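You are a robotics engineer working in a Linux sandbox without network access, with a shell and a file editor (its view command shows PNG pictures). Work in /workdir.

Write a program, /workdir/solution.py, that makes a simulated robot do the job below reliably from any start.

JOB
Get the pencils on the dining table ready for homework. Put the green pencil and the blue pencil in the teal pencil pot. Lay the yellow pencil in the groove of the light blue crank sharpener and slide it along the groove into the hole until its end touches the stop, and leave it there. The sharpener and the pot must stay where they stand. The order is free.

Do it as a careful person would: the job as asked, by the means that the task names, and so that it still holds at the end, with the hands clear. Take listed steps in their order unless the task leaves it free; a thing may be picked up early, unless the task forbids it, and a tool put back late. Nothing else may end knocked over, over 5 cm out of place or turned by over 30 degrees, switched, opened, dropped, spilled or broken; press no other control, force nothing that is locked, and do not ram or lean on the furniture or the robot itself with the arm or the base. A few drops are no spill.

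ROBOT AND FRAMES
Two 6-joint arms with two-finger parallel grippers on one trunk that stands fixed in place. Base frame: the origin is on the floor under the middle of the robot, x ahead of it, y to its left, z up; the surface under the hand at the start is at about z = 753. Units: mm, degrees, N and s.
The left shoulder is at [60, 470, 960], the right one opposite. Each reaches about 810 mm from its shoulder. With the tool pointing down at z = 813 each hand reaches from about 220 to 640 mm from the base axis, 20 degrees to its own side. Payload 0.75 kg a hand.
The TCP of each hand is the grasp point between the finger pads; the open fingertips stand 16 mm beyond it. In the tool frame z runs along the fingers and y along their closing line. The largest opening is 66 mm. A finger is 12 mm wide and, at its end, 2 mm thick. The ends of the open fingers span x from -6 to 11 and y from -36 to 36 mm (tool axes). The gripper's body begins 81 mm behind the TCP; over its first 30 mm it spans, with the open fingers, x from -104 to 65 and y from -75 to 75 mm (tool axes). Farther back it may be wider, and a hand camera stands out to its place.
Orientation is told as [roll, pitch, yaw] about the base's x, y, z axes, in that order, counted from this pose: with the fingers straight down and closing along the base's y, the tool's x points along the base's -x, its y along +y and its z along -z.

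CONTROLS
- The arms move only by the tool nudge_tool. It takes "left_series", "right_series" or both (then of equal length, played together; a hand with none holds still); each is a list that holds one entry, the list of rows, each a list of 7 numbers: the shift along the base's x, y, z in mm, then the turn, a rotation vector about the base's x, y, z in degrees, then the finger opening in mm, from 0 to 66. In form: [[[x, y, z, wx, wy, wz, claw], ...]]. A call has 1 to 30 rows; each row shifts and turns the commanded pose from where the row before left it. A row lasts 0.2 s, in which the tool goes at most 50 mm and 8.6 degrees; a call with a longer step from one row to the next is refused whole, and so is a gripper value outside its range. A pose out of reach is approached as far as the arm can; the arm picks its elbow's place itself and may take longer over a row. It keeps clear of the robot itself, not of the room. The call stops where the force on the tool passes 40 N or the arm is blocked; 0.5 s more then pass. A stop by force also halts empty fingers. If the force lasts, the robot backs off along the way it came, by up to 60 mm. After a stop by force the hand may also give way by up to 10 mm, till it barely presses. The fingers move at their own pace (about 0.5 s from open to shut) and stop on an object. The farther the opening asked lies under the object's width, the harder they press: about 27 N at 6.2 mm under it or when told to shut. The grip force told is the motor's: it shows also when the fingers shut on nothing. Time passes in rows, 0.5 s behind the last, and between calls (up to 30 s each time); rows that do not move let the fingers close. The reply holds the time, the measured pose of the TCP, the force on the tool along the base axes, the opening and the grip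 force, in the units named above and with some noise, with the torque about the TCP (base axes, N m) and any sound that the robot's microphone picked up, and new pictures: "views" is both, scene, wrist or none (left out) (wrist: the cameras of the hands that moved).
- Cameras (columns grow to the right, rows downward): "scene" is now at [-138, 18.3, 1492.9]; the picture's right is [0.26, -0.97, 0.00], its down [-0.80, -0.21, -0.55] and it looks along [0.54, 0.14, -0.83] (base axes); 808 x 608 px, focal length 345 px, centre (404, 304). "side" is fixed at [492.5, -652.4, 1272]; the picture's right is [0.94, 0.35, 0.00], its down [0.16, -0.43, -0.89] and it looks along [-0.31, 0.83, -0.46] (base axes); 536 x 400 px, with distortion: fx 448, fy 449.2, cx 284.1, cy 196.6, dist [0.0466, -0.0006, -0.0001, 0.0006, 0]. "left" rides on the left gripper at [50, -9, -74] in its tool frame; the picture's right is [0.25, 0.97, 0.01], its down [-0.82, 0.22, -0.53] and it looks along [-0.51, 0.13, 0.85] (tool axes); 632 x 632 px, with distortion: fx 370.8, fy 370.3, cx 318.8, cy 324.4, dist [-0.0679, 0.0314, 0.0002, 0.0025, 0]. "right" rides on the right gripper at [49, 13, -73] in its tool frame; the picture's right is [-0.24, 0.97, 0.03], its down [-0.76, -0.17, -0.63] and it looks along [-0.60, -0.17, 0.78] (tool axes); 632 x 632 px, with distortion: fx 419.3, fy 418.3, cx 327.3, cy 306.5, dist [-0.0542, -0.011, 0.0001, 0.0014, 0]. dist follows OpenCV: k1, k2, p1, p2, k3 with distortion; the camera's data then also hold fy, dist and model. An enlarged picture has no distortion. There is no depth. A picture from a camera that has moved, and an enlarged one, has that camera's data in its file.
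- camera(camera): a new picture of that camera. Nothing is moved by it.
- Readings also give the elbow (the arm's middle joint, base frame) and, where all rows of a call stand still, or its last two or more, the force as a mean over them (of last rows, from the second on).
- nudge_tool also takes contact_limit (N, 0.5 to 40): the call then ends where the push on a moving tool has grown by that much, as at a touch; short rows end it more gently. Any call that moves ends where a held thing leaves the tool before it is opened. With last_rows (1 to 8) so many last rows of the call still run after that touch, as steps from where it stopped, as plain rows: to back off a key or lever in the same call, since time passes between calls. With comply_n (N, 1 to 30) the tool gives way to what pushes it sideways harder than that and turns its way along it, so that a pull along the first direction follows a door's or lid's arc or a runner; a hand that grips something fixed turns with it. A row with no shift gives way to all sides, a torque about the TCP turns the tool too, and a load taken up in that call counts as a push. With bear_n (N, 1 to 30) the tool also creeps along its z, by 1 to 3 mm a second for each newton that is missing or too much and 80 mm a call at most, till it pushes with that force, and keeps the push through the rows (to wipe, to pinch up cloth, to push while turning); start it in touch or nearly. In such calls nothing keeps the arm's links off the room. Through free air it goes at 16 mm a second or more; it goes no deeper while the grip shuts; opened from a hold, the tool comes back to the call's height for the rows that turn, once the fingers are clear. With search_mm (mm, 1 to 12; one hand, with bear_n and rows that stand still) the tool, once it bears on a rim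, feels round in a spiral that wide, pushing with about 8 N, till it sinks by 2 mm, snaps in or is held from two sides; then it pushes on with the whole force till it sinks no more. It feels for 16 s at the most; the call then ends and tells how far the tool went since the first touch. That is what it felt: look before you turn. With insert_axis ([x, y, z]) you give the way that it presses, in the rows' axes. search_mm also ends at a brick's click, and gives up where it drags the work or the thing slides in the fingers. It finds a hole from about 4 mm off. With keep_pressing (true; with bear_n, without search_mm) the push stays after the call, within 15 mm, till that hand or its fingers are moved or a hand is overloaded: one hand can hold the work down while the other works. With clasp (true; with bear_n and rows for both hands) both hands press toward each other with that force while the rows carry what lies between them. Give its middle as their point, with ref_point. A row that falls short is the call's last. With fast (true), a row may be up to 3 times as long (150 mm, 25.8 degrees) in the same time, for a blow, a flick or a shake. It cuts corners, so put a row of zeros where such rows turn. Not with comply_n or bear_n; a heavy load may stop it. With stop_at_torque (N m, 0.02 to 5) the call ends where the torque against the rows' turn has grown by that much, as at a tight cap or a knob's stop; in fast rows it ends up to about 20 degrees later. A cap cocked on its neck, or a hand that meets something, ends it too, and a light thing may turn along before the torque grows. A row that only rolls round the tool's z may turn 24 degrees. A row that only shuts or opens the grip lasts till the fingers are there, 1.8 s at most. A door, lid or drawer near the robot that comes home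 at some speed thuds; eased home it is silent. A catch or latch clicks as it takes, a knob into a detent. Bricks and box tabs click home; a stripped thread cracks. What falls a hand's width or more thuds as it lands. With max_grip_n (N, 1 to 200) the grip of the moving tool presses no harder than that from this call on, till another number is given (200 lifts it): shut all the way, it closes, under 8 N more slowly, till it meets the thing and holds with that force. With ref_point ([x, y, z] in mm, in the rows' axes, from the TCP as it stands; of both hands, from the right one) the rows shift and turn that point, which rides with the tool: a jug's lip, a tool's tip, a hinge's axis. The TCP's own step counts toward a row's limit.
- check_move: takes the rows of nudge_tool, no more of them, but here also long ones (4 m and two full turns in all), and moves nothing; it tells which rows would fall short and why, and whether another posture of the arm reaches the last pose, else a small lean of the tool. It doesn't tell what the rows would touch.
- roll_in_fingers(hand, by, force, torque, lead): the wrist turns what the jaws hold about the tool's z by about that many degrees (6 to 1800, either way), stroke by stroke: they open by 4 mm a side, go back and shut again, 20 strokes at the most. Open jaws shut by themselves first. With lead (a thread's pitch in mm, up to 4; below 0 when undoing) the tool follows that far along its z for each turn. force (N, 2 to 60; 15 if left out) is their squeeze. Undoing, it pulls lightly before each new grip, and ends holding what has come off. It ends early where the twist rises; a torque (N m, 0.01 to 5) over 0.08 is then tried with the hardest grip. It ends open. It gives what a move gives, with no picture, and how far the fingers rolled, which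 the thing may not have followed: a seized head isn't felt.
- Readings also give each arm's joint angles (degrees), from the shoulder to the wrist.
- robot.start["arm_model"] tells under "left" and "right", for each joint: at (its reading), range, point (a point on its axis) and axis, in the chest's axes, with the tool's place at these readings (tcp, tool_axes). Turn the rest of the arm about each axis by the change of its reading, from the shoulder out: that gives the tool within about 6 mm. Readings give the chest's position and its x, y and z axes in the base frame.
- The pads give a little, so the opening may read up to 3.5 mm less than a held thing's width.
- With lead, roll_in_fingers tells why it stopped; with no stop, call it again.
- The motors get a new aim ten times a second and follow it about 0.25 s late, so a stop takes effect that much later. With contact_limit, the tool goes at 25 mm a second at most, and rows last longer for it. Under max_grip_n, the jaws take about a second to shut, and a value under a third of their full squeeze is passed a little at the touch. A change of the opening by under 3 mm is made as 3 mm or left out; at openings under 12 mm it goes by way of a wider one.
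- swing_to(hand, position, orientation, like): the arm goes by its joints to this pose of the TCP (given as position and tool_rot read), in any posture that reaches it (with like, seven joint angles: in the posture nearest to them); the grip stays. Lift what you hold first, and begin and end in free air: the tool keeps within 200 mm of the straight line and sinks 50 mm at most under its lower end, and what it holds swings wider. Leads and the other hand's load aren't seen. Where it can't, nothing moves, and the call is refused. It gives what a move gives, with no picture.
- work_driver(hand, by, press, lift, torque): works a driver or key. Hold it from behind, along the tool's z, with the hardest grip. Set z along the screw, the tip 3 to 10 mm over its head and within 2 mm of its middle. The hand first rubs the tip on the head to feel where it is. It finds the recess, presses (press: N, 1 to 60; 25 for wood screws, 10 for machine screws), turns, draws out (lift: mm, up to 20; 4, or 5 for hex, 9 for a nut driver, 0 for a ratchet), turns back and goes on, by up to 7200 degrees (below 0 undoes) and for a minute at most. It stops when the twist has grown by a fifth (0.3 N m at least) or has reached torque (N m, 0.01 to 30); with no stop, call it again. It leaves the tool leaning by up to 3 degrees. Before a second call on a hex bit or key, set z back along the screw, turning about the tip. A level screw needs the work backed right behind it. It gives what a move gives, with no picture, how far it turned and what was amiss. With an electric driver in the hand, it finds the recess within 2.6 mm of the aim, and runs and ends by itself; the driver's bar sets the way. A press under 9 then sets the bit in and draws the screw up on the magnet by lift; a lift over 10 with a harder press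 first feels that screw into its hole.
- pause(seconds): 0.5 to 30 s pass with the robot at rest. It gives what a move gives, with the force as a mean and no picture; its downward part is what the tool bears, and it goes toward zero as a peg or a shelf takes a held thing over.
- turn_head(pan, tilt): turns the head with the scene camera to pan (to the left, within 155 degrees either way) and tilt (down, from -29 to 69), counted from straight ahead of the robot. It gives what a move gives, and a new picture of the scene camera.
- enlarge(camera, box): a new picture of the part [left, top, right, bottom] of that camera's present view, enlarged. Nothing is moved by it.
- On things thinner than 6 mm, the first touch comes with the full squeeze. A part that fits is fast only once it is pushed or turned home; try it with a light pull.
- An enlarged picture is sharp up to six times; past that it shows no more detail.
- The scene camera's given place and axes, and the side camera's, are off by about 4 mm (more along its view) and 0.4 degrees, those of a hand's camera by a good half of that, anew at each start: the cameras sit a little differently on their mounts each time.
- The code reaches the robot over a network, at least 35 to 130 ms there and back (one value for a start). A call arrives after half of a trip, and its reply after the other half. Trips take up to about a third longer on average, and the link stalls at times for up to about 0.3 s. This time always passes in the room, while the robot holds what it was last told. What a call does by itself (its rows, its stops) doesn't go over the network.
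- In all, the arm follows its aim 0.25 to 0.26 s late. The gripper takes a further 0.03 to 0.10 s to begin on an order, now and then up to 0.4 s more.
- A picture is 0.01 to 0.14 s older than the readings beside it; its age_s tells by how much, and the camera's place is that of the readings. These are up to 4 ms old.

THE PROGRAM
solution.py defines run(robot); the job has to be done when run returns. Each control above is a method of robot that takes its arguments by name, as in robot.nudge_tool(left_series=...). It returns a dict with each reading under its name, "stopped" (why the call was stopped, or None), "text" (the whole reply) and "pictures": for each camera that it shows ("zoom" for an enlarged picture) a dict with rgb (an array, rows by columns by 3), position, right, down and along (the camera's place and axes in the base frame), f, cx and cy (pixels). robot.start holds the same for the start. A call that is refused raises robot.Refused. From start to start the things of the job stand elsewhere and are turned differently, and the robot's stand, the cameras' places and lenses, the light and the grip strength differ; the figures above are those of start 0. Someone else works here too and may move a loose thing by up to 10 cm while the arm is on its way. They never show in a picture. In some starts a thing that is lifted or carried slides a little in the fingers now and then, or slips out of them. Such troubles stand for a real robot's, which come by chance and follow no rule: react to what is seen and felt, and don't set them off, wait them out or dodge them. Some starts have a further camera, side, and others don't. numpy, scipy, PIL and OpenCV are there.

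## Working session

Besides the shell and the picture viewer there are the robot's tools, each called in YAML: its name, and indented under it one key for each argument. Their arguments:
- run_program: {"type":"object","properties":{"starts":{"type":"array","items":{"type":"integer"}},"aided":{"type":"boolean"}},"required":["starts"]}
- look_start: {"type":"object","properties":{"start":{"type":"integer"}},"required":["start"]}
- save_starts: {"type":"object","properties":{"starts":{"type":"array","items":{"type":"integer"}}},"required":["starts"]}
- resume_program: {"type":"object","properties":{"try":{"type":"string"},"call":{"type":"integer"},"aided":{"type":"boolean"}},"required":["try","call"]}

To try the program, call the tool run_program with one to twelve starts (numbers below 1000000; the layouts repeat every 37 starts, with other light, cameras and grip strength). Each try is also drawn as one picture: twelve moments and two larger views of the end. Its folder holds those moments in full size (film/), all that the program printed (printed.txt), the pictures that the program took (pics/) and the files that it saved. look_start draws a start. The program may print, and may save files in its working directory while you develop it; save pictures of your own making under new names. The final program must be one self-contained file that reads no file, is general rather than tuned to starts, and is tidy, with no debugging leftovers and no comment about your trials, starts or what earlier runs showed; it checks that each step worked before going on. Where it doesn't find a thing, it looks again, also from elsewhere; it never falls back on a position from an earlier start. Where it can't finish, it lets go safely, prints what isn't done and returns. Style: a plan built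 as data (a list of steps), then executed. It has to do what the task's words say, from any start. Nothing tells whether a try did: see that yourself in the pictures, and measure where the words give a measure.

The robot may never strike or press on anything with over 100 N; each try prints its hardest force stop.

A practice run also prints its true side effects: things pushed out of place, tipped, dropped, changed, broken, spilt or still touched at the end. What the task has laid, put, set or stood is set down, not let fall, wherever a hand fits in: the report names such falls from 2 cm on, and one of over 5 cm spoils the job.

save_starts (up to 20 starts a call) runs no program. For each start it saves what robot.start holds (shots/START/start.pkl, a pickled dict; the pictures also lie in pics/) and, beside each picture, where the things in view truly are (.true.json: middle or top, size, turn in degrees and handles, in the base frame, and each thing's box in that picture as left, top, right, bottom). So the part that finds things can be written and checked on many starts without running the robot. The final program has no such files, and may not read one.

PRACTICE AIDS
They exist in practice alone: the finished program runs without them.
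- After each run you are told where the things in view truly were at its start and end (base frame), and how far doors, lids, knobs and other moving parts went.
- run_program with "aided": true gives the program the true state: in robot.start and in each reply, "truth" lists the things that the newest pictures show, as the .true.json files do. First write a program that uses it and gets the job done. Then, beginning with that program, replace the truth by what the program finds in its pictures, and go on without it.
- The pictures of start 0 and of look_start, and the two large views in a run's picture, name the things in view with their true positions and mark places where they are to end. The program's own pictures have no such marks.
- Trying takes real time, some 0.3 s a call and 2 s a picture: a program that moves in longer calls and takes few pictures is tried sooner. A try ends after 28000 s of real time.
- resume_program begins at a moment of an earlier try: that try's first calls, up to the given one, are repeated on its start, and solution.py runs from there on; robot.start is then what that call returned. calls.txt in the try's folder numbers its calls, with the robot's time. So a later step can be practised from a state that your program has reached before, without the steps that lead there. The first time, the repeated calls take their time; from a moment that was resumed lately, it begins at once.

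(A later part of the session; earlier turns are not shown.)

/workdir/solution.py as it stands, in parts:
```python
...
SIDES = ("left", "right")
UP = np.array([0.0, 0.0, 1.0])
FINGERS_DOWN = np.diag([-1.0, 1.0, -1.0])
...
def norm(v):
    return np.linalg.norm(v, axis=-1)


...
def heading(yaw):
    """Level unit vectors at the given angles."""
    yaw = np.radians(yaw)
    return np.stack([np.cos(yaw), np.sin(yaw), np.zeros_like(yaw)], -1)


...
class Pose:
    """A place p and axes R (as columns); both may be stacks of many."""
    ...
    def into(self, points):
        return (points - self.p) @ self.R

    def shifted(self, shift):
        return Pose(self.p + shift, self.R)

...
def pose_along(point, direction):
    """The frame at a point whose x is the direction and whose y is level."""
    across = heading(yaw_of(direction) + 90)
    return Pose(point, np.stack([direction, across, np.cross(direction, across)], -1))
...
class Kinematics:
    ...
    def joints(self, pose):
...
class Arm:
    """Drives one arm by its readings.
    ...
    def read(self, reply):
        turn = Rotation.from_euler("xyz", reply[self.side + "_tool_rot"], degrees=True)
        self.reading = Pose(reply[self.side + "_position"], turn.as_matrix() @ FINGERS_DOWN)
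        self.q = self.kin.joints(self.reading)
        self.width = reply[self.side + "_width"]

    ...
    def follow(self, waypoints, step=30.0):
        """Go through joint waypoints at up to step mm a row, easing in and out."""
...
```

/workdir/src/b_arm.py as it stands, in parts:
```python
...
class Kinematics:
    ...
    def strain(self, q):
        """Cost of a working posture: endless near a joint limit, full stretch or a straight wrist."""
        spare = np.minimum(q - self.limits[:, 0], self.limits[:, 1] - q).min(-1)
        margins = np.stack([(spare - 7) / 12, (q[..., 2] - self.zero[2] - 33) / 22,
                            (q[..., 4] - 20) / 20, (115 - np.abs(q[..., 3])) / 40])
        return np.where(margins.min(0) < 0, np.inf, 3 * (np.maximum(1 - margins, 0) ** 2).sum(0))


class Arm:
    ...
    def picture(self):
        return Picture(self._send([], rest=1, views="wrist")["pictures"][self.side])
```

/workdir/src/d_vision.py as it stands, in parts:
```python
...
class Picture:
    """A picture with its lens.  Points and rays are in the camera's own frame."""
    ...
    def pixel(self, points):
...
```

```bash
cd /workdir && cat src/e_world.py; cat summ.py mont.py; cat solution.py
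```

```text
# ---------------------------------------------------------------------------- the estimate

WORK_LOW, WORK_HIGH = np.array([190.0, -400.0]), np.array([720.0, 460.0])
ROUGH_TABLE_HEIGHT = 750.0

# What a thing rides on ("table", "sharpener", "pot" or a hand), a pose in that frame near
# which it is estimated, and how far along the thing's x that pose lies from its origin.
Seat = namedtuple("Seat", "on near pivot")
Sighting = namedtuple("Sighting", "name match")


def in_work_area(points):
    return bool(((points[..., :2] > WORK_LOW) & (points[..., :2] < WORK_HIGH)).all())


class World:
    """A Kalman filter over the table's height, the things' poses and sizes, and the robot's errors."""

    LOCAL_ERROR = np.array([0.5] * 3 + [0.15] * 3)
    ARM_ERROR = [0.7, 0.8, 0.8, 2, 3, 3] + [6] * 3 + [0.4] * 3 + [1.5] * 3      # joints, base, tool
    PLAUSIBLE, IF_MOVED, IF_FALSE = 30.0, 20.0, 40.0

    def __init__(self, arms):
        self.arms, self.seats, self.corner = arms, {}, None
        spreads = {"table": [15], ("mount", "scene"): [4, 4, 6, 0.4, 0.4, 0.4]}
        for side in SIDES:
            spreads.update({("arm", side): self.ARM_ERROR, ("local", side): self.LOCAL_ERROR,
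                            ("mount", side): [1.8, 1.8, 2.6, 0.2, 0.2, 0.2]})
        spreads.update({name: [0] * 6 + [0.012] for name in SHAPES})
        ends = np.cumsum([len(spread) for spread in spreads.values()])
        self.slots = {key: np.arange(end - len(spread), end) for (key, spread), end in zip(spreads.items(), ends)}
        self.x, self.P = np.zeros(ends[-1]), np.diag(np.concatenate(list(spreads.values())) ** 2)
        self.looked_from = {side: arm.reading for side, arm in arms.items()}
        self.jacobians = {}

    # Poses under a state x, the present estimate by default.

    def _part(self, key, x):
        return (self.x if x is None else x)[self.slots[key]]

    def _true_tool(self, side, reading, x=None):
        if self.jacobians.get(side, [None])[0] is not reading:
            kin = self.arms[side].kin
            self.jacobians[side] = reading, kin.jacobian(kin.joints(reading, 1.0))
        error = self._part(("arm", side), x)
        twist = self.jacobians[side][1] @ error[:6] + error[6:12] + self._part(("local", side), x)
        return Pose(reading.p + twist[:3] + reading.R @ error[12:], rot(twist[3:]) @ reading.R)

    def reading_for(self, side, tool):
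        """What the arm reads when its tool truly is at this pose."""
        reading = tool
        for _ in range(3):
            true = self._true_tool(side, reading)
            reading = Pose(reading.p + tool.p - true.p, tool.R @ true.R.T @ reading.R)
        return reading

    def seated(self, name, x=None):
        seat = self.seats[name]
        return seat.near.nudged(self._part(name, x)) @ Pose([-seat.pivot, 0, 0])

    def pose(self, name, x=None):
        if name == "table":
            return Pose(UP * (ROUGH_TABLE_HEIGHT + self._part("table", x)))
        if name in SIDES:
            return self._true_tool(name, self.arms[name].reading, x)
        return self.pose(self.seats[name].on, x) @ self.seated(name, x)

    def scale(self, name, x=None):
        return 1 + self._part(name, x)[6] if name in SHAPES else 1.0

    def camera(self, source, picture, x=None):
        given = picture.given.nudged(self._part(("mount", source), x))
        if source == "scene":
            return given
        return self.pose(source, x) @ self.arms[source].reading.inverse() @ given

    def rides_on(self, name):
        return self.seats[name].on if name in self.seats else None

    def doubt(self, name):
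        return np.sqrt(np.diag(self.P)[self.slots[name][:3]].max())

    def over_table(self, points):
        """How far inside the table's near and right edges the points are."""
        return self.corner.into(points)[..., :2].min(-1)

    # Changes.

    def seat(self, name, on, pose, spread, pivot=0.0):
        """Start a thing's estimate anew, from its pose in the frame that it rides on."""
        slots = self.slots[name][:6]
        self.seats = {**self.seats, name: Seat(on, pose @ Pose([pivot, 0, 0]), pivot)}
        self.x, self.P = self.x.copy(), self.P.copy()
        self.x[slots], self.P[slots], self.P[:, slots] = 0, 0, 0
        self.loosen(name, spread)

    def hand_over(self, name, on, spread, pivot=0.0):
        self.seat(name, on, self.pose(on).inverse() @ self.pose(name), spread, pivot)

    def loosen(self, name, spread):
        slots = self.slots[name][:6]
        self.P[slots, slots] += np.square(spread)

    def forget(self, name):
        self.seats = {key: seat for key, seat in self.seats.items() if key != name}

    def _fade_local_error(self, side):
        """The part of an arm's error that its model misses holds only near where it was seen."""
        now, then = self.arms[side].reading, self.looked_from[side]
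        away = np.hypot(norm(now.p - then.p) / 120, norm(rotvec(now.R @ then.R.T)) / 30)
        kept, slots = min(np.exp(-away ** 2 / 2), 0.97), self.slots["local", side]
        self.x[slots] *= kept
        self.P[slots] *= kept
        self.P[:, slots] *= kept
        self.P[slots, slots] += (1 - kept ** 2) * self.LOCAL_ERROR ** 2
        self.looked_from[side] = now

    def _weigh(self, source, picture, sightings, moved=()):
        """How badly the sightings fit, and the estimate that they would lead to."""
        kept = self.x, self.P, self.seats
        if not sightings:
            return 0.0, kept
        over_table = self.pose("table").inverse() @ self.camera(source, picture)
        for name, match in sightings:
            if name in moved:
                self.seat(name, "table", match.standing(over_table), 30 * SHAPES[name].FREE)

        def misfit(x):
            eye = self.camera(source, picture, x).inverse()
            return np.concatenate([match.misfit(eye @ self.pose(name, x), self.scale(name, x))
                                   for name, match in sightings])

        frames = {"table", source} | {s.name for s in sightings} | {self.rides_on(s.name) for s in sightings}
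        slots = [i for key, slots in self.slots.items() if key in frames or key[1] in frames
                 for i in slots if self.P[i, i] > 0]
        x = self.x
        for _ in range(5):
            now = misfit(x)
            slope = np.zeros((len(now), len(x)))
            slope[:, slots] = np.transpose([(misfit(x + step) - now) / 1e-4 for step in 1e-4 * np.eye(len(x))[slots]])
            surprise = slope @ (x - self.x) - now
            P = np.linalg.solve(np.eye(len(x)) + self.P @ slope.T @ slope, self.P)
            change = P @ slope.T @ surprise
            x, last = self.x + change, x
            if np.abs(x - last).max() < 0.3:
                break
        result = surprise @ (surprise - slope @ change), (x, (P + P.T) / 2, self.seats)
        self.x, self.P, self.seats = kept
        return result

    def _absorb(self, source, picture, sightings, moved):
        """Take in the sightings; where they clash, a thing was moved or a sighting is false."""
        cost, estimate = self._weigh(source, picture, sightings, moved)
        while cost > self.PLAUSIBLE:
            options = [(self.IF_FALSE, [s for s in sightings if s is not one], moved) for one in sightings]
            options += [(self.IF_MOVED + 10 * (name in SOLIDS), sightings, moved | {name})
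                        for name, _ in sightings if name not in moved and self.rides_on(name) == "table"]
            results = [self._weigh(source, picture, *option[1:]) for option in options]
            best = int(np.argmin([option[0] + result[0] for option, result in zip(options, results)]))
            if options[best][0] + results[best][0] > cost:
                break
            (_, sightings, moved), (cost, estimate) = options[best], results[best]
        self.x, self.P, self.seats = estimate
        return dict(sightings)

    # Looking.

    def _apparent(self, name, eye):
        """The pose in the camera at which the shape, at its listed size, looks like the thing."""
        seen = eye @ self.pose(name)
        return Pose(seen.p / self.scale(name), seen.R)

    def _match_solid(self, picture, camera, name, taken, search):
        shape, stiffness = SOLIDS[name], np.array([0.03] * 3 + [0.3] * 3)
        if name in self.seats:
            _, seen = best_overlap(picture, shape, [self._apparent(name, camera.inverse())], 60, taken)
            match = EdgeMatch(picture, shape, seen, (14, 7, 4, 3), stiffness)
            if match.good or not search:
                return match if match.good else None
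        camera = self.pose("table").inverse() @ camera
        cool = cv2.morphologyEx((coolness(picture.rgb) > 0.15).astype(np.uint8), cv2.MORPH_OPEN, np.ones((15, 15)))
        if taken is not None:
            cool[cv2.dilate(picture.silhouette(*taken), np.ones((9, 9))) > 0] = 0
        _, _, stats, middles = cv2.connectedComponentsWithStats(cool)
        for i in np.argsort(-stats[1:, cv2.CC_STAT_AREA])[:6] + 1:
            place = on_level(camera, picture.ray(middles[i]), shape.MIDDLE[2])
            if in_work_area(place):
                poses = [camera.inverse() @ Pose(place, rot(UP * yaw)) @ Pose(-shape.MIDDLE) for yaw in shape.YAWS]
                share, seen = best_overlap(picture, shape, poses, 60, taken)
                match = EdgeMatch(picture, shape, seen, (20, 12, 7, 4, 3), stiffness)
                if share > 0.5 and match.good:
                    return match
        return None

    def _match_lying(self, picture, camera, name, solids):
        """The longest streak that would be as thick as a pencil if it lay on the table."""
        shape, camera, best = PENCILS[name], self.pose("table").inverse() @ camera, (22.0, None)
        for streak in find_streaks(picture, shape, solids, lambda rgb: is_robot(rgb) | (coolness(rgb) > 0.15)):
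            ends, thickness = streak.lying(camera)
            length = norm(ends[1] - ends[0])
            if 4.5 < thickness < 11 and best[0] < length < 1.25 * shape.painted and in_work_area(ends):
                best = length, streak
        return best[1]

    def _match_seated(self, picture, camera, name, solids):
        """The streak nearest to where a pencil in the hand or in the groove should show."""
        seen, in_hand = camera.inverse() @ self.pose(name), self.rides_on(name) in SIDES
        streaks = find_streaks(picture, PENCILS[name], solids, lambda rgb: is_robot(rgb) & in_hand)
        rays = unit(seen.out(PENCILS[name].axis(30)))
        near = [streak for streak in streaks
                if norm(rays[:, None] - streak.sides[0]).min(0).max() * norm(seen.p) < 35]
        return near[0] if near else None

    def silhouettes(self, picture, camera):
        return [picture.silhouette(shape, self._apparent(name, camera.inverse()))
                for name, shape in SOLIDS.items() if name in self.seats]

    def see(self, source, picture, search=False):
        """Update the estimate from a picture; give the matches of the things that it shows."""
        sightings, taken, solids = [], None, []
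        if source in SIDES:
            self._fade_local_error(source)
        camera = self.camera(source, picture)
        if source in SIDES and self.arms[source].width > 45:
            match = EdgeMatch(picture, Fingers(self.arms[source].width), camera.inverse() @ self.pose(source),
                              (35, 15, 6, 3), np.array([0.03] * 3 + [3] * 3))
            if match.good:
                sightings.append(Sighting(source, match))
        for name, shape in SOLIDS.items():
            if name in self.seats or search:
                match = self._match_solid(picture, camera, name, taken, search)
                if match:
                    sightings.append(Sighting(name, match))
                if match or name in self.seats:
                    taken = shape, match.seen if match else self._apparent(name, camera.inverse())
                    solids.append(picture.silhouette(*taken))
        moved = {name for name in SHAPES if name not in self.seats}
        for name in PENCILS:
            on, streak = self.rides_on(name), None
            if on == "table" or (on is None and search):
                streak = self._match_lying(picture, camera, name, solids)
            elif on not in (None, "pot"):
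                streak = self._match_seated(picture, camera, name, solids)
            if streak:
                sightings.append(Sighting(name, streak))
                if on == "table" and streak.open.all():
                    direction = self.pose(name).R[:, 0] @ camera.R
                    if streak.pointing() * np.sign((streak.ends[1] - streak.ends[0]) @ direction) < -0.25:
                        moved.add(name)
        return self._absorb(source, picture, sightings, moved)

    def find_table_corner(self, picture):
        """The frame at the table's near right corner, with x away from the robot."""
        x, y = np.arange(200, 620, 2.0), np.arange(-420, 300, 2.0)
        plane = self.pose("table").out(np.stack(grid(x, y, [0]), -1))
        top = picture.sample(picture.pixel(self.camera("scene", picture).into(plane)).reshape(len(x), len(y), 2))
        usual = np.median(top[coolness(top) < -0.2], 0)
        wood = (norm(unit(top) - unit(usual)) < 0.14) & (top.sum(-1) > 0.6 * usual.sum())
        wood = cv2.morphologyEx(wood.astype(np.uint8), cv2.MORPH_OPEN, np.ones((7, 7))) > 0
        columns = (y > -100) & wood.any(0)
        if columns.sum() < 50:
            raise Trouble("the table's near edge is not in view")
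        (slope, offset), _ = straight_line(y[columns], x[wood.argmax(0)][columns], 4.0)
        edge = Pose([offset, 0, 0], rot(-UP * np.degrees(np.arctan(slope))))
        side = edge.into(np.stack([x, y[wood.argmax(1)], 0 * x], -1))[wood.any(1)]
        side = side[(side[:, 0] > 15) & (side[:, 0] < 150)]
        if len(side) < 10:
            raise Trouble("the table's right edge is not in view")
        self.corner = edge @ Pose([0, np.median(side[:, 1]), 0])

    def find_in_pot(self, name, views):
        """Seat a pencil in the pot if some way of leaning in it explains the pictures."""
        shape, pot = PENCILS[name], self.pose("pot")
        lean, foot_turn, foot_out = grid(np.arange(0, 360, 3), np.arange(100, 261, 10), [0.3, 0.65, 1])
        feet = heading(lean + foot_turn) * (foot_out * (POT.FOOT - POT.WALL - 3))[:, None] + UP * (POT.FLOOR + 2)
        ways = unit(heading(lean) * (POT.RIM - POT.WALL - 4) + UP * POT.HEIGHT - feet)
        points = feet[:, None] + ways[:, None] * np.arange(4, shape.length, 3.0)[:, None]
        hits, misses = np.zeros(len(feet)), np.zeros(len(feet))
        for camera, picture in views:
            seen = camera.inverse() @ pot
            mask = paint_mask(picture, shape, self.silhouettes(picture, camera)).astype(np.float32)
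            mask = cv2.GaussianBlur(mask, (0, 0), 1.5 * picture.focal[0] / norm(seen.p))
            paint, eye = picture.sample(picture.pixel(seen.out(points)), mask), pot.into(camera.p)
            at_rim = points + (eye - points) * (POT.HEIGHT - points[..., 2:]) / (eye[2] - points[..., 2:])
            shown = (points[..., 2] > POT.HEIGHT) | (norm(at_rim[..., :2]) < POT.RIM - POT.WALL)
            lit = shown & (points[..., 2] > POT.HEIGHT - 35) & (norm(points - feet[:, None]) < shape.painted - 3)
            hits += (paint * shown).sum(1)
            misses += ((paint < 0.3) & lit).sum(1)
        best = np.argmax(hits - 0.5 * misses)
        if hits[best] < 3 * len(views) or misses[best] > hits[best]:
            return False
        self.seat(name, "pot", pose_along(feet[best], ways[best]), np.zeros(6))
        return True
import json,pickle,sys,glob
for s in sorted(int(x.split('/')[1]) for x in glob.glob('shots/*')):
    d=pickle.load(open(f'shots/{s}/start.pkl','rb'))
    th={}
    for c in d['pictures']:
        for t in json.load(open(f'shots/{s}/pics/000_{c}.true.json'))['things']:
            th[(t['name'],tuple(t.get('centre',t.get('top'))))]=t
    print('==',s,list(d['pictures']),d['left_position'],d['right_position'],d['head pan, tilt'],d['pictures']['scene']['position'],d['pictures']['scene']['f'],d['pictures']['scene']['rgb'].shape,d['pictures']['left']['rgb'].shape, d['chest position'])
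    for k,t in sorted(th.items()):
        print('   ',k[0],k[1],t.get('size'),t.get('yaw'),t.get('foot_top_z'),t.get('now',''))
import cv2,numpy as np,sys,glob
def mont(fs,cols,W,H,out='my/m.png'):
    ims=[]
    for f in fs:
        i=cv2.imread(f) if isinstance(f,str) else f
        s=min(W/i.shape[1],H/i.shape[0]);i=cv2.resize(i,(int(i.shape[1]*s),int(i.shape[0]*s)),interpolation=cv2.INTER_AREA)
        o=np.zeros((H,W,3),np.uint8);o[:i.shape[0],:i.shape[1]]=i
        if isinstance(f,str): cv2.putText(o,f.split('/')[-1][:-4],(3,14),0,.5,(255,255,255),1)
        ims.append(o)
    while len(ims)%cols: ims.append(ims[0]*0)
    cv2.imwrite(out,np.vstack([np.hstack(ims[i:i+cols]) for i in range(0,len(ims),cols)]))
if __name__=='__main__': mont(sys.argv[4:],*map(int,sys.argv[1:4]))
"""Stand the green and blue pencils in the pot and slide the yellow one into the sharpener.

Every picture is matched against models of the things and of the fingers.  One filter turns
these matches into the places of the things and the errors of the arms and cameras.  Grasps
and paths are chosen against that estimate.  The job itself is the list in build_plan().
Units are mm and degrees.
"""
import itertools
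from collections import namedtuple

import cv2
import numpy as np
from scipy.optimize import least_squares
from scipy.spatial.transform import Rotation

SIDES = ("left", "right")
UP = np.array([0.0, 0.0, 1.0])
FINGERS_DOWN = np.diag([-1.0, 1.0, -1.0])
WIDE_OPEN = 66.0


class Trouble(Exception):
    """An action did not have the result that it should have."""


# ---------------------------------------------------------------------------- geometry

def norm(v):
    return np.linalg.norm(v, axis=-1)


def unit(v):
    return v / np.maximum(norm(v), 1e-12)[..., None]


def dot(a, b):
    return (a * b).sum(-1)


def rot(vector):
    return Rotation.from_rotvec(np.array(vector, float), degrees=True).as_matrix()


def rotvec(matrix):
    return Rotation.from_matrix(matrix).as_rotvec(degrees=True)


def heading(yaw):
    """Level unit vectors at the given angles."""
    yaw = np.radians(yaw)
    return np.stack([np.cos(yaw), np.sin(yaw), np.zeros_like(yaw)], -1)


def yaw_of(v):
    return np.degrees(np.arctan2(v[..., 1], v[..., 0]))


def grid(*values):
    """All combinations of the given values, one flat array for each argument."""
    return [g.ravel().astype(float) for g in np.meshgrid(*values, indexing="ij")]


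def box_distance(points, low, high):
    out = np.maximum(np.subtract(low, points), np.subtract(points, high))
    return norm(np.maximum(out, 0)) + np.minimum(out.max(-1), 0)


def segment_distance(points, a, b):
    share = np.clip(dot(points - a, b - a) / dot(b - a, b - a), 0, 1)
    return norm(points - a - share[..., None] * (b - a))


class Pose:
    """A place p and axes R (as columns); both may be stacks of many."""

    def __init__(self, p=(0, 0, 0), R=np.eye(3)):
        self.p, self.R = np.asarray(p, float), np.asarray(R, float)

    def __matmul__(self, other):
        return Pose(self.p + (self.R @ other.p[..., None])[..., 0], self.R @ other.R)

    def __getitem__(self, index):
        return Pose(self.p[index], self.R[index])

    def inverse(self):
        return Pose(-self.p @ self.R, self.R.T)

    def out(self, points):
        """Points of this frame, told in its parent frame."""
        points = np.asarray(points, float)
        if points.ndim == 1:
            return self.p + self.R @ points
        return self.p[..., None, :] + points @ np.swapaxes(self.R, -1, -2)

    def into(self, points):
        return (points - self.p) @ self.R

    def shifted(self, shift):
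        return Pose(self.p + shift, self.R)

    def nudged(self, twist):
        """Shifted along and turned about its own axes."""
        return self @ Pose(twist[:3], rot(twist[3:6]))


def pose_along(point, direction):
    """The frame at a point whose x is the direction and whose y is level."""
    across = heading(yaw_of(direction) + 90)
    return Pose(point, np.stack([direction, across, np.cross(direction, across)], -1))
# ---------------------------------------------------------------------------- arms

class Kinematics:
    """A waist, a shoulder, an elbow and a ball wrist, taken from the robot's arm model."""

    LEAST_BEND = 16.0

    def __init__(self, model, chest):
        real = [i for i, axis in enumerate(model["axis"]) if any(axis)]
        self.limits = np.array(model["range"])[real]
        self.at = np.array(model["at"])[real]
        self.points = np.array(model["point"])[real] + chest
        self.axes = unit(np.array(model["axis"])[real])
        self.tool = Pose(np.add(model["tcp"], chest), rot(rotvec(np.transpose(model["tool_axes"]))))
        straight_wrist = np.r_[self.at[:3], 0, 0, 0]
        self.tool, self.points, self.axes = self._chain(straight_wrist)
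        self.at = straight_wrist
        self.shoulder, elbow, wrist = self.points[[1, 2, 4]]
        self.upper, self.fore = norm(elbow - self.shoulder), norm(wrist - elbow)
        self.wrist_in_tool = self.tool.into(wrist)
        self.zero = self.at[:3] - self._arm_angles(wrist)

    def _chain(self, q):
        motion, points, axes = Pose(), [], []
        for point, axis, turn in zip(self.points, self.axes, rot(self.axes * (q - self.at)[:, None])):
            points.append(motion.out(point))
            axes.append(motion.R @ axis)
            motion = motion @ Pose(point - turn @ point, turn)
        return motion @ self.tool, np.array(points), np.array(axes)

    def _arm_angles(self, wrist):
        """Waist, shoulder and elbow bend; a wrist out of reach is drawn in at its height."""
        a, b, v = self.upper, self.fore, wrist - self.shoulder
        longest = np.sqrt(a * a + b * b + 2 * a * b * np.cos(np.radians(self.LEAST_BEND)))
        span = np.clip(norm(v), 50, longest)
        rise = np.arcsin(np.clip(v[..., 2] / span, -1, 1))
        rise = rise + np.arccos((a * a + span ** 2 - b * b) / (2 * a * span))
        bend = np.arccos((span ** 2 - a * a - b * b) / (2 * a * b))
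        return np.stack([yaw_of(v) * np.sign(self.axes[0, 2]), -np.degrees(rise), np.degrees(bend)], -1)

    def pose(self, q):
        return self._chain(q)[0]

    def jacobian(self, q):
        tool, points, axes = self._chain(q)
        return np.vstack([np.radians(np.cross(axes, tool.p - points)).T, axes.T])

    def joints(self, pose):
        arm = self.zero + self._arm_angles(pose.out(self.wrist_in_tool))
        rest = pose.R @ self.tool.R.T
        for i in range(3):
            rest = rot(-self.axes[i] * (arm - self.at[:3])[..., i, None]) @ rest
        roll, pitch = self.axes[3], self.axes[4]
        basis = np.stack([roll, pitch, np.cross(roll, pitch)], -1)
        m = basis.T @ rest @ basis
        wrist = [np.arctan2(m[..., 1, 0], -m[..., 2, 0]), np.arccos(np.clip(m[..., 0, 0], -1, 1)),
                 np.arctan2(m[..., 0, 1], m[..., 0, 2]) * np.sign(roll @ self.axes[5])]
        return np.concatenate([arm, np.degrees(np.stack(wrist, -1))], -1)

    def bend(self, q):
        return q[..., 2] - self.zero[2]


class Arm:
    """Drives one arm by its readings.

    Friction lets each joint rest anywhere in a band round its command.  The band is learned
    from the moves, and the command leads each joint by the band's edge.
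    """

    FIRST_BAND = np.array([0.3, 1.3, 0.6, 0.3, 0.3, 0.3])
    NO_MOVE = np.array([0.03, 0.05, 0.05, 0.1, 0.1, 0.15])

    def __init__(self, robot, side):
        self.robot, self.side = robot, side
        self.kin = Kinematics(robot.start["arm_model"][side], np.array(robot.start["chest position"]))
        self.band = self.FIRST_BAND.copy()
        self.read(robot.start)
        self.opening = min(self.width, WIDE_OPEN)
        self._forget_command()

    def read(self, reply):
        turn = Rotation.from_euler("xyz", reply[self.side + "_tool_rot"], degrees=True)
        self.reading = Pose(reply[self.side + "_position"], turn.as_matrix() @ FINGERS_DOWN)
        self.q = self.kin.joints(self.reading)
        self.width = reply[self.side + "_width"]

    def _forget_command(self):
        self.command = self.q.copy()
        self.lead = self.band / 2
        self.way = np.zeros(6)

    def _learn(self, before, way):
        """Update the band from where the joints came to rest."""
        lead = self.command - self.q
        moved = (self.q - before) * way > 2 * self.NO_MOVE
        if np.abs(self.q - before).max() < 12:
            seen = np.where(way > 0, lead - self.lead + self.band, self.lead - lead)
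            seen = np.clip(seen, 0.3 * self.FIRST_BAND, 3 * self.FIRST_BAND)
            self.band = np.where(moved & (way == -self.way), (self.band + 0.9 * seen) / 2, self.band)
        self.lead = np.clip(self.lead, lead, lead + self.band)
        self.lead = np.where(moved, lead + self.band * (way < 0), self.lead)
        self.way = np.where(moved, way, self.way)

    def _send(self, commands, rest, **options):
        poses = [self.kin.pose(q) for q in [self.command, *commands]]
        rows = [[*(b.p - a.p), *rotvec(b.R @ a.R.T)] for a, b in zip(poses, poses[1:])]
        rows = [[*map(float, row), float(self.opening)] for row in rows + [[0] * 6] * rest]
        for first in range(0, len(rows), 30):
            reply = self.robot.nudge_tool(**{self.side + "_series": [rows[first:first + 30]]}, **options)
            self.read(reply)
            if reply["stopped"]:
                self._forget_command()
                raise Trouble(f"the {self.side} arm was stopped: {reply['stopped']}")
            self.command = [self.command, *commands[:first + 30]][-1]

    def follow(self, waypoints, step=30.0):
        """Go through joint waypoints at up to step mm a row, easing in and out."""
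        knots = np.array([self.q, *waypoints])
        fine = np.vstack([np.linspace(a, b, 8, endpoint=False) for a, b in zip(knots, knots[1:])] + [knots[-1]])
        poses = [self.kin.pose(q) for q in fine]
        turn_step = min(6.0, step / 2)
        rows = np.cumsum([0] + [max(norm(b.p - a.p) / step, norm(rotvec(b.R @ a.R.T)) / turn_step, 1e-6)
                                for a, b in zip(poses, poses[1:])])
        count = int(np.ceil(rows[-1])) + 2
        speed = np.minimum(np.minimum(np.arange(1, count + 1), np.arange(count, 0, -1)), 3)
        before, passed, way = self.q, self.q, np.zeros(6)
        lead, commands = self.command - self.q, []
        for row in np.cumsum(speed) / speed.sum() * rows[-1]:
            q = np.array([np.interp(row, rows, joint) for joint in fine.T])
            moves = np.abs(q - passed) > self.NO_MOVE
            way, passed = np.where(moves, np.sign(q - passed), way), np.where(moves, q, passed)
            lead = np.where(way != 0, self.lead - self.band * (way < 0), lead)
            commands.append(q + lead)
        self._send(commands, rest=2)
        self._learn(before, way)

    def set_fingers(self, opening, **options):
        self.opening = opening
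        self._send([], rest=5, **options)
np.set_printoptions(precision=2,suppress=True,linewidth=200)
def run(robot):
    A={s:Arm(robot,s) for s in SIDES};out=open('o.txt','w')
    def wig(a):
        D=np.array([.5,1,-.8,.5,.7,.5]);L=[]
        for sg in(-1,1):
            l=[]
            for d in(4,.7,.7,.7):
                a._send([a.command+D*d*sg*(k+1)/3 for k in range(3)],1);l.append(a.command-a.q)
            L.append(np.array(l))
        print(a.side,L[1].mean(0)-L[0].mean(0),(L[1].mean(0)+L[0].mean(0))/2,L[1].std(0)[:3],file=out)
    for s,a in A.items():
        sg=1 if s=='left' else -1
        a.follow([a.kin.joints(Pose([280,450*sg,1060],FINGERS_DOWN))])
    wig(A['left'])
    for s,a in A.items():
        sg=1 if s=='left' else -1
        a.follow([a.kin.joints(Pose([400,90*sg,960],FINGERS_DOWN))]);wig(a)
        if s=='left':
            for k in (0,3):
                F=[]
                for i in range(12):
                    d=[0]*6+[66];d[k]=.01*(-1)**i
                    r=robot.nudge_tool(left_series=[[d]+[[0]*6+[66]]*3]);F.append('%d/%.1f'%(r['left_mean force'][0],r['left_position'][2]-960))
                print(*F,file=out)
            a.follow([a.kin.joints(Pose([280,450*sg,1060],FINGERS_DOWN))])
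    out.close()
```

```bash
cd /workdir && python3 mont.py 2 800 600 start0/pics/000_scene.png start0/pics/000_left.png runs/002_start0/pics/001_zoom.png runs/002_start0/pics/006_zoom.png; ls runs/002_start0/pics runs/003_start0/pics runs/004_start0/pics runs/008_start4 runs/008_start4/pics| head -120; cat shots/0/pics/000_scene.true.json | head -c 3000
```

```text
runs/002_start0/pics:
000_left.json
000_left.png
000_right.json
000_right.png
000_scene.json
000_scene.png
000_side.json
000_side.png
001_zoom.json
001_zoom.png
002_zoom.json
002_zoom.png
003_zoom.json
003_zoom.png
004_zoom.json
004_zoom.png
005_zoom.json
005_zoom.png
006_zoom.json
006_zoom.png
007_zoom.json
007_zoom.png

runs/003_start0/pics:
000_left.json
000_left.png
000_right.json
000_right.png
000_scene.json
000_scene.png
000_side.json
000_side.png
001_left.json
001_left.png
002_left.json
002_left.png
003_left.json
003_left.png
005_left.json
005_left.png
006_left.json
006_left.png
008_left.json
008_left.png
009_left.json
009_left.png
011_left.json
011_left.png
012_left.json
012_left.png
013_left.json
013_left.png
015_left.json
015_left.png
016_left.json
016_left.png
017_left.json
017_left.png
019_left.json
019_left.png
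020_left.json
020_left.png
021_left.json
021_left.png
023_left.json
023_left.png
024_left.json
024_left.png
027_left.json
027_left.png
029_left.json
029_left.png
032_left.json
032_left.png
034_left.json
034_left.png
036_left.json
036_left.png
039_left.json
039_left.png
041_left.json
041_left.png
044_left.json
044_left.png
046_left.json
046_left.png
048_left.json
048_left.png
051_left.json
051_left.png
053_left.json
053_left.png
056_left.json
056_left.png
058_left.json
058_left.png
060_left.json
060_left.png
063_left.json
063_left.png
065_left.json
065_left.png
068_left.json
068_left.png

runs/004_start0/pics:
000_left.json
000_left.png
000_right.json
000_right.png
000_scene.json
000_scene.png
000_side.json
000_side.png
002_left.json
002_left.png
004_zoom.json
004_zoom.png
005_zoom.json
{"time_s": 0.0, "things": [{"name": "coloured pencil", "centre": [411.0, -106.0, 756.0], "size": [130.0, 7.0, 7.0], "yaw": 126.0, "tilt": 0, "foot_top_z": [753.0, 760.0], "box": [486, 294, 530, 310]}, {"name": "pencil pot", "centre": [402.0, 11.0, 800.0], "size": [74.0, 74.0, 95.0], "yaw": -25.0, "tilt": 0, "foot_top_z": [753.0, 848.0], "box": [451, 262, 482, 305]}, {"name": "coloured pencil", "centre": [336.0, -84.0, 756.0], "size": [130.0, 7.0, 7.0], "yaw": -106.0, "tilt": 0, "foot_top_z": [753.0, 760.0], "box": [471, 312, 520, 337]}, {"name": "pencil", "centre": [415.0, 116.0, 756.0], "size": [104.0, 7.0, 7.0], "yaw": -53.0, "tilt": 0, "foot_top_z": [753.0, 760.0], "box": [405, 277, 441, 291]}, {"name": "sharpener bore", "top": [422.0, 210.0, 803.0], "size": [14.0, 112.0], "yaw": -101.0}, {"name": "crank pencil sharpener", "centre": [443.0, 206.0, 803.0], "size": [80.0, 165.0, 100.0], "yaw": -101.0, "tilt": 0, "foot_top_z": [753.0, 853.0], "box": [367, 221, 419, 296]}, {"name": "sharpener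 crank", "centre": [546.0, 186.0, 793.0], "handles": [[567.0, 182.0, 783.0]], "moves": "turns", "axis": [-0.98, 0.19, 0.0], "pivot": [524.0, 191.0, 818.0], "now": -0.0, "shut_open": [0.0, 360.0]}]}
```

View /workdir/my/m.png

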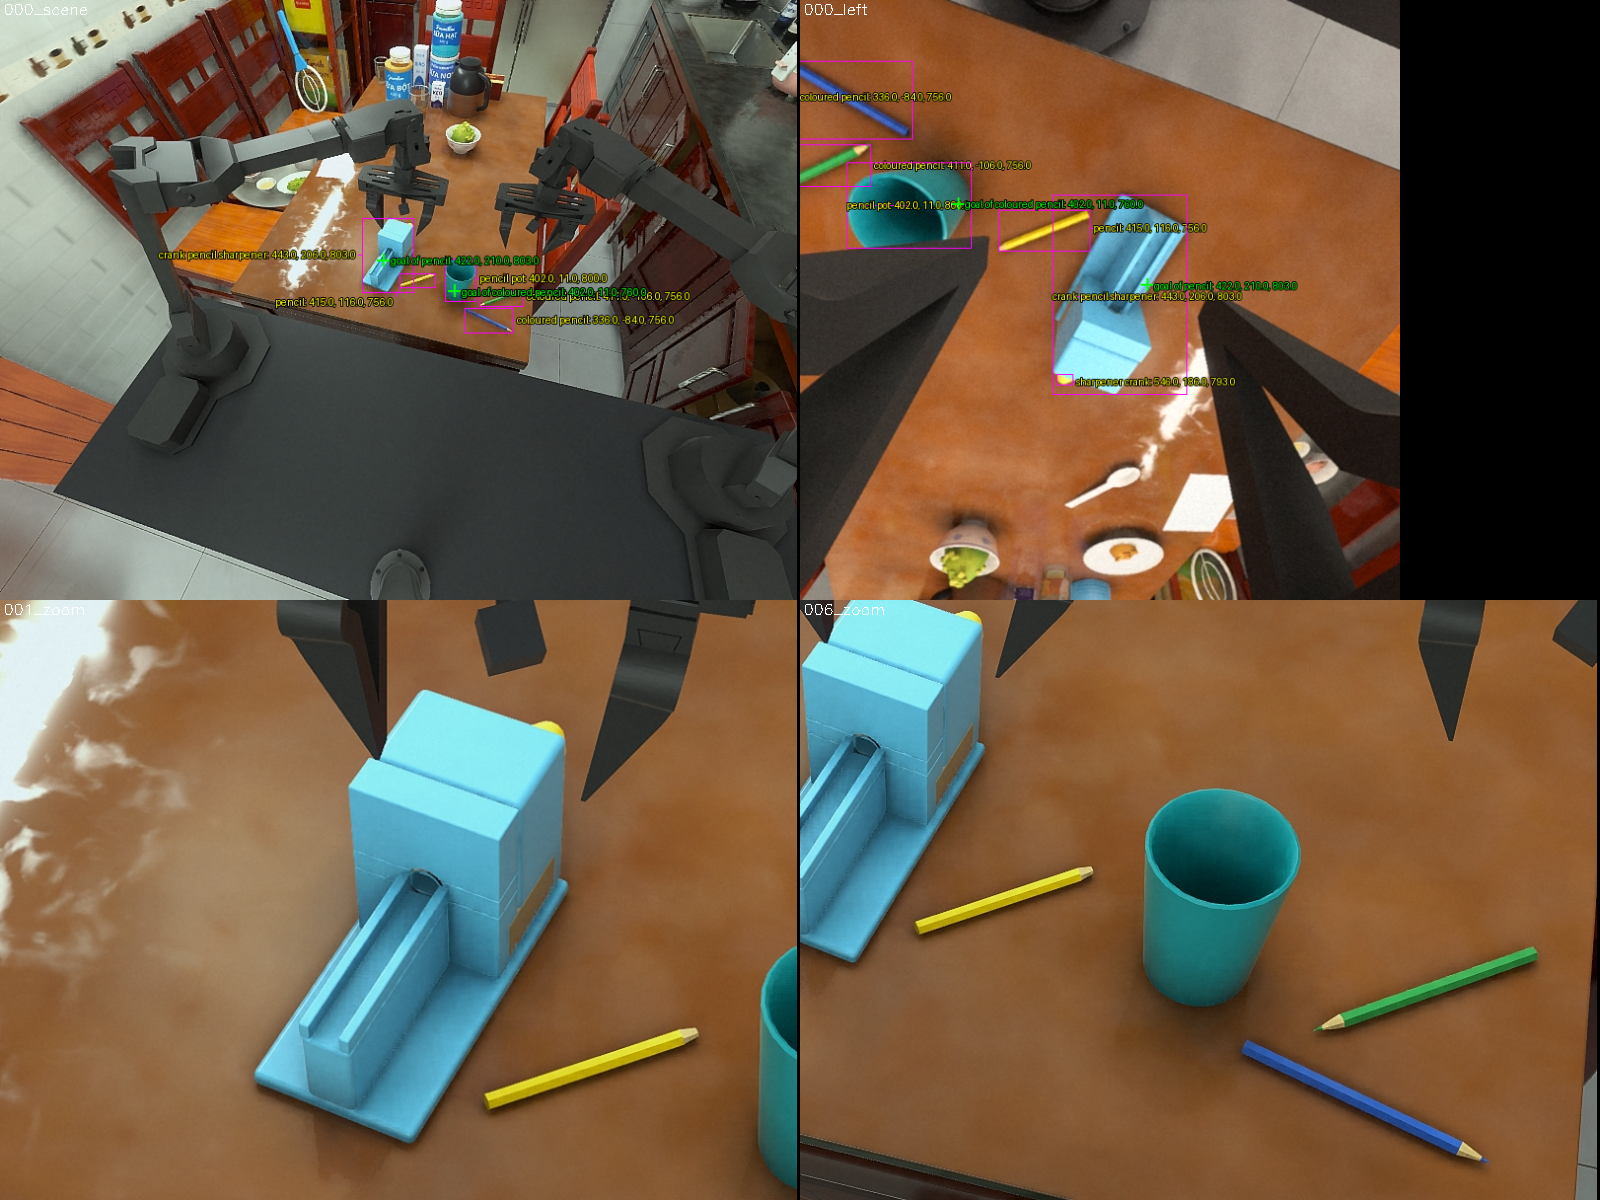

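```bash
cd /workdir && cat runs/002_start0/calls.txt | cut -c1-200; for i in 1 2 3 6; do cat runs/002_start0/pics/00${i}_zoom.json; echo; python3 -c "import cv2;print(cv2.imread('runs/002_start0/pics/00${i}_zoom.png').shape)"; done; python3 summ.py | grep == | cut -c1-220; df -h /workdir | tail -1
```

```text
1 0.1 s enlarge
2 0.2 s enlarge
3 0.3 s enlarge
4 0.4 s enlarge
5 0.5 s enlarge
6 0.6 s enlarge
7 0.7 s enlarge
{"position": [-138.0, 18.3, 1492.9], "right": [0.2566, -0.9665, 0.0], "down": [-0.8045, -0.2136, -0.5543], "along": [0.5357, 0.1422, -0.8323], "f": 2100.2, "cx": 483.0, "cy": 595.8, "age_s": 0.016}
(608, 808, 3)
{"position": [492.5, -652.4, 1272.0], "right": [0.9354, 0.3537, 0.0], "down": [0.1641, -0.4339, -0.8859], "along": [-0.3134, 0.8286, -0.4639], "f": 1272.0, "cx": -75.6, "cy": 151.4, "age_s": 0.037}
(396, 536, 3)
{"position": [276.8, 127.7, 1107.9], "right": [-0.2513, 0.9679, 0.0004], "down": [0.8242, 0.2138, 0.5244], "along": [0.5075, 0.1321, -0.8514], "f": 960.6, "cx": 223.4, "cy": 335.8, "age_s": 0.025}
(632, 632, 3)
{"position": [-138.0, 18.3, 1492.9], "right": [0.2566, -0.9665, 0.0], "down": [-0.8045, -0.2136, -0.5543], "along": [0.5357, 0.1422, -0.8324], "f": 1750.2, "cx": 110.1, "cy": 405.3, "age_s": 0.028}
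(608, 808, 3)
== 0 ['scene', 'right', 'left', 'side'] [327.0, 136.9, 1033.9] [341.6, -92.7, 1032.7] [14.9, 56.3] [-138.    18.3 1492.9] 345.4 (608, 808, 3) (632, 632, 3) [-0.0, -0.0, 959.8]
== 1 ['scene', 'right', 'left', 'side'] [339.1, 102.0, 1021.1] [360.1, -212.4, 1021.1] [-18.8, 52.2] [-135.4  -24.3 1498.2] 364.8 (608, 808, 3) (632, 632, 3) [-0.2, 0.1, 960.1]
== 2 ['scene', 'right', 'left', 'side'] [365.8, 203.3, 1031.1] [340.2, -98.9, 1030.3] [11.4, 60.0] [-141.    13.4 1488.5] 411.7 (608, 808, 3) (632, 632, 3) [0.0, 0.2, 960.1]
== 3 ['scene', 'right', 'left', 'side'] [387.8, 289.0, 1035.6] [342.0, -91.9, 1034.6] [-6.3, 50.3] [-130.    -8.6 1500.7] 325.4 (608, 808, 3) (632, 632, 3) [-0.1, -0.0, 960.1]
== 4 ['scene', 'right', 'left', 'side'] [329.3, 131.7, 1057.6] [260.9, -127.5, 1090.8] [-15.6, 59.6] [-141.8  -18.2 1489. ] 364.8 (608, 808, 3) (632, 632, 3) [0.2, -0.0, 960.1]
== 5 ['scene', 'right', 'left', 'side'] [289.7, 27.8, 1067.0] [341.5, -241.6, 1036.7] [-11.9, 36.6] [-120.7  -18.2 1520.6] 301.9 (608, 808, 3) (632, 632, 3) [0.1, 0.1, 960.0]
== 6 ['scene', 'right', 'left', 'side'] [327.4, 136.0, 1022.3] [332.9, -121.5, 1022.9] [-1.6, 50.1] [-129.3   -2.1 1501.1] 378.0 (608, 808, 3) (632, 632, 3) [0.0, -0.0, 960.0]
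== 7 ['scene', 'right', 'left', 'side'] [271.3, 103.6, 1067.3] [373.2, -188.7, 1023.1] [-11.4, 51.3] [-132.   -15.1 1499.5] 406.9 (608, 808, 3) (632, 632, 3) [-0.1, -0.1, 960.0]
== 8 ['scene', 'right', 'left', 'side'] [330.1, 127.8, 1025.5] [300.9, -187.6, 1129.8] [3.8, 55.4] [-134.8    4.7 1494.1] 367.2 (608, 808, 3) (632, 632, 3) [-0.2, 0.0, 960.1]
== 9 ['scene', 'right', 'left', 'side'] [386.4, 247.7, 1034.1] [273.3, -98.0, 1059.9] [21.6, 41.6] [-128.1   31.3 1513.1] 308.8 (608, 808, 3) (632, 632, 3) [0.1, 0.0, 959.9]
== 10 ['scene', 'right', 'left', 'side'] [333.6, 119.0, 1035.4] [321.8, -147.7, 1035.6] [0.5, 53.3] [-1.3250e+02  7.0000e-01  1.4967e+03] 348.0 (608, 808, 3) (632, 632, 3) [-0.0, -0.2, 960.0]
== 11 ['scene', 'right', 'left', 'side'] [411.6, 301.8, 1031.8] [344.2, -82.6, 1030.5] [-10.9, 61.2] [-142.3  -12.5 1487.1] 381.5 (608, 808, 3) (632, 632, 3) [-0.0, 0.0, 959.9]
== 12 ['scene', 'right', 'left', 'side'] [342.7, 90.1, 1027.4] [371.2, -193.7, 1029.1] [-13.2, 53.2] [-134.3  -17.1 1496.9] 324.4 (608, 808, 3) (632, 632, 3) [-0.0, 0.0, 960.0]
== 13 ['scene', 'right', 'left', 'side'] [369.5, 197.5, 1026.3] [326.4, -137.1, 1025.1] [11.3, 47.4] [-128.4   15.6 1504.7] 386.0 (608, 808, 3) (632, 632, 3) [-0.2, 0.0, 960.0]
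== 14 ['scene', 'right', 'left', 'side'] [260.5, 129.3, 1092.0] [311.9, -168.4, 1098.8] [-1.9, 52.8] [-132.    -2.5 1497.4] 334.2 (608, 808, 3) (632, 632, 3) [-0.0, -0.1, 960.1]
== 15 ['scene', 'right', 'left', 'side'] [357.0, 326.9, 1071.8] [289.4, -21.1, 1036.6] [10.8, 50.9] [-128.8   14.8 1496.6] 309.8 (608, 808, 3) (632, 632, 3) [0.1, 0.0, 960.3]
== 16 ['scene', 'right', 'left', 'side'] [348.8, 63.5, 1021.8] [298.6, -191.3, 1112.4] [9.1, 62.2] [-143.2   10.2 1485.9] 406.6 (608, 808, 3) (632, 632, 3) [-0.0, 0.2, 960.0]
== 17 ['scene', 'right', 'left', 'side'] [305.8, 179.2, 1100.8] [335.8, -112.9, 1026.9] [0.2, 56.5] [-1.3580e+02  2.0000e-01  1.4927e+03] 363.4 (608, 808, 3) (632, 632, 3) [-0.1, 0.1, 960.0]
== 18 ['scene', 'right', 'left', 'side'] [285.9, 209.2, 1115.0] [340.2, -97.1, 1020.2] [-5.7, 48.8] [-128.5   -7.8 1502.8] 398.4 (608, 808, 3) (632, 632, 3) [0.2, -0.1, 960.0]
== 19 ['scene', 'right', 'left', 'side'] [332.3, 123.0, 1038.4] [327.8, -134.3, 1038.3] [6.8, 47.5] [-127.6    9.5 1504.6] 368.2 (608, 808, 3) (632, 632, 3) [-0.0, -0.0, 959.9]
/dev/vda        252G  1.7G   80G   3% /
```

```bash
cd /workdir && ls -la runs/003_start0/ && python3 -c "
import pickle,cv2,numpy as np
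L=pickle.load(open('runs/003_start0/log.pkl','rb'))
print(len(L),type(L[0]))
r=L[1] if isinstance(L[1],dict) else L[1][-1]
print({k:(v if k not in ('pictures','text','truth') else '..') for k,v in r.items()})
p=r['pictures']['left'];print({k:(v if k!='rgb' else np.shape(v)) for k,v in p.items()})
import glob
for f in sorted(glob.glob('runs/003_start0/pics/*left.png'))[:4]:
    if 'rgb' in p: print(f,np.abs(cv2.imread(f)[...,::-1].astype(int)-p['rgb']).max())
"; head -5 runs/003_start0/calls.txt | cut -c1-300
```

```text
total 47928
drwxr-xr-x  4 agent agent     4096 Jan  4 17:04 .
drwxr-xr-x 14 agent agent     4096 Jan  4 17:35 ..
-rw-r--r--  1 agent agent     1163 Jan  1  1970 calls.txt
drwxr-xr-x  2 agent agent     4096 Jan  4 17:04 film
-rw-r--r--  1 agent agent  1260862 Jan  1  1970 film.png
-rw-r--r--  1 agent agent 47782882 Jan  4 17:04 log.pkl
drwxr-xr-x  2 agent agent     4096 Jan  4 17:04 pics
-rw-r--r--  1 agent agent     7551 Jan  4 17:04 printed.txt
-rw-r--r--  1 agent agent     2659 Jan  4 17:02 solution.py
37 <class 'dict'>
{'stopped': None, 'text': '..', 'time': 2.2, 'left_position': [400.0, 205.0, 980.6], 'left_tool_rot': [-0.6, -0.5, 0.1], 'left_force': [1.4, -0.5, 5.9], 'left_mean force': [0.65, -1.04, 6.26], 'left_moment': [0.2, 0.36, 0.07], 'left_width': 66.1, 'left_grip_force': 0.1, 'left_joint angles': [37.8, 14.7, 0.0, 85.8, 0.3, 78.8, 37.8], 'left_elbow': [166.0, 387.9, 1235.0], 'right_position': [341.5, -92.8, 1032.7], 'right_tool_rot': [-0.6, 0.5, 0.1], 'right_force': [1.1, 0.3, 1.5], 'right_mean force': [0.3, 0.81, 0.74], 'right_moment': [-0.16, 0.03, -0.01], 'right_width': 66.1, 'right_grip_force': 0.0, 'right_joint angles': [53.3, 23.5, 0.0, 62.5, 0.0, 94.8, 53.1], 'right_elbow': [164.0, -330.0, 1211.0], "left joints allow a turn about the tool's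 z of": [210.0, -130.0], 'chest position': [-0.0, -0.0, 959.8], 'chest axes': [[1.0, 0.0, 0.0], [0.0, 1.0, 0.0], [0.0, 0.0, 1.0]], 'head pan, tilt': [14.9, 56.3], 'truth': '..', 'pictures': '..'}
{'position': array([ 348.7,  197.4, 1053.9]), 'right': array([-0.2529,  0.9672, -0.0231]), 'down': array([0.8158, 0.2261, 0.5323]), 'along': array([ 0.5202,  0.1158, -0.8462]), 'f': 370.8, 'cx': 318.8, 'cy': 324.4, 'fy': 370.3, 'dist': array([-0.0679,  0.0314,  0.0002,  0.0025,  0.    ]), 'model': 'radial', 'age_s': 0.042, 'rgb': (632, 632, 3)}
runs/003_start0/pics/000_left.png 238
runs/003_start0/pics/001_left.png 0
runs/003_start0/pics/002_left.png 248
runs/003_start0/pics/003_left.png 252
1 2.2 s nudge_tool
2 4.0 s nudge_tool
3 6.7 s nudge_tool
4 9.3 s nudge_tool
5 14.5 s nudge_tool
```

```bash
mkdir -p /workdir/dev && cd /workdir && cat > dev/record.py <<'EOF'
import pickle, time, traceback
np.set_printoptions(precision=2, suppress=True, linewidth=200)
def _strip(r):
    r = dict(r)
    r["pictures"] = {c: {k: v for k, v in p.items() if k != "rgb"} for c, p in (r.get("pictures") or {}).items()}
    return r
class Recorder:
    def __init__(self, robot):
        self.robot, self.start = robot, robot.start
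        self.log = [("start", {}, _strip(robot.start))]
        self.events = []
    def __getattr__(self, name):
        f = getattr(self.robot, name)
        if name == "Refused":
            return f
        def call(**kw):
            r = f(**kw)
            self.log.append((name, kw, _strip(r)))
            return r
        return call
    def save(self):
        pickle.dump((self.log, self.events), open("log.pkl", "wb"))
EOF
cat > dev/probe1.py <<'EOF'
def run(robot):
    robot = Recorder(robot)
    try:
        A = {s: Arm(robot, s) for s in SIDES}
        park = {s: a.kin.joints(Pose([250, 450 if s == 'left' else -450, 1060], FINGERS_DOWN)) for s, a in A.items()}
        for s, a in A.items(): a.follow([park[s]], 45)
        r = robot.turn_head(pan=0, tilt=53); sc = Picture(r["pictures"]["scene"]); T = r["truth"]
        def zoom(points):
            px = sc.pixel(sc.given.into(np.array(points, float)))
            return robot.enlarge(camera="scene", box=[int(v) for v in np.r_[np.maximum(px.min(0),0), np.minimum(px.max(0), sc.size)]])
        zoom([(x, y, z) for x in (200, 700) for y in (-340, 380) for z in (750, 850)])
        things = [t for t in T if t["name"] in ("pencil", "coloured pencil", "pencil pot", "crank pencil sharpener")]
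        for t in things:
            zoom([np.add(t["centre"], (x, y, 0)) for x in (-130, 130) for y in (-130, 130)])
        for s in SIDES:
            a = A[s]; first = True
            for t in things:
                if t["name"].endswith("pencil") and (t["centre"][1] > 0) == (s == "left"):
                    c = np.array(t["centre"]); best = None
                    for flip in (0, 180):
                        d = heading(np.float64(t["yaw"] + flip))
                        F = pose_along(c - d * (t["size"][0] / 2 - 18), d)
                        G = Pose(F.p + UP * 14, F.R @ np.diag([1., -1, -1]))
                        st = a.kin.strain(a.kin.joints(G))
                        if best is None or st < best[0]: best = st, G
                    st, G = best
                    near = min(norm((np.array(o["centre"]) - G.p)[:2]) for o in things if not o["name"].endswith("pencil"))
                    print(s, t["name"], st, near)
                    if not np.isfinite(st): continue
                    a.follow([a.kin.joints(G.shifted(UP * 170))], 45); a.picture()
                    a.opening = 18
                    for h in (45, 20) if near > 90 else (110,):
                        a.follow([a.kin.joints(G.shifted(UP * h))], 20); a.picture()
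                        print('  ', a.reading.p - G.p - UP * h)
                    a.follow([a.kin.joints(G.shifted(UP * 170))], 45)
            a.follow([park[s]], 45)
    except Exception:
        traceback.print_exc()
    robot.save()
EOF
cat > build.sh <<'EOF'
#!/bin/bash
# usage: build.sh [extra files...]
cd /workdir
python3 - "$@" <<'PY'
import glob,sys
parts=[open(f).read().rstrip('\n') for f in sorted(glob.glob('src/*.py'))+sys.argv[1:]]
open('solution.py','w').write('\n\n\n'.join(parts)+'\n')
open('core.py','w').write('\n\n\n'.join(parts[:len(glob.glob('src/*.py'))])+'\n')
PY
python3 -c "import solution" && wc -l solution.py
EOF
chmod +x build.sh; ./build.sh dev/record.py dev/probe1.py
```

```text
1068 solution.py
```

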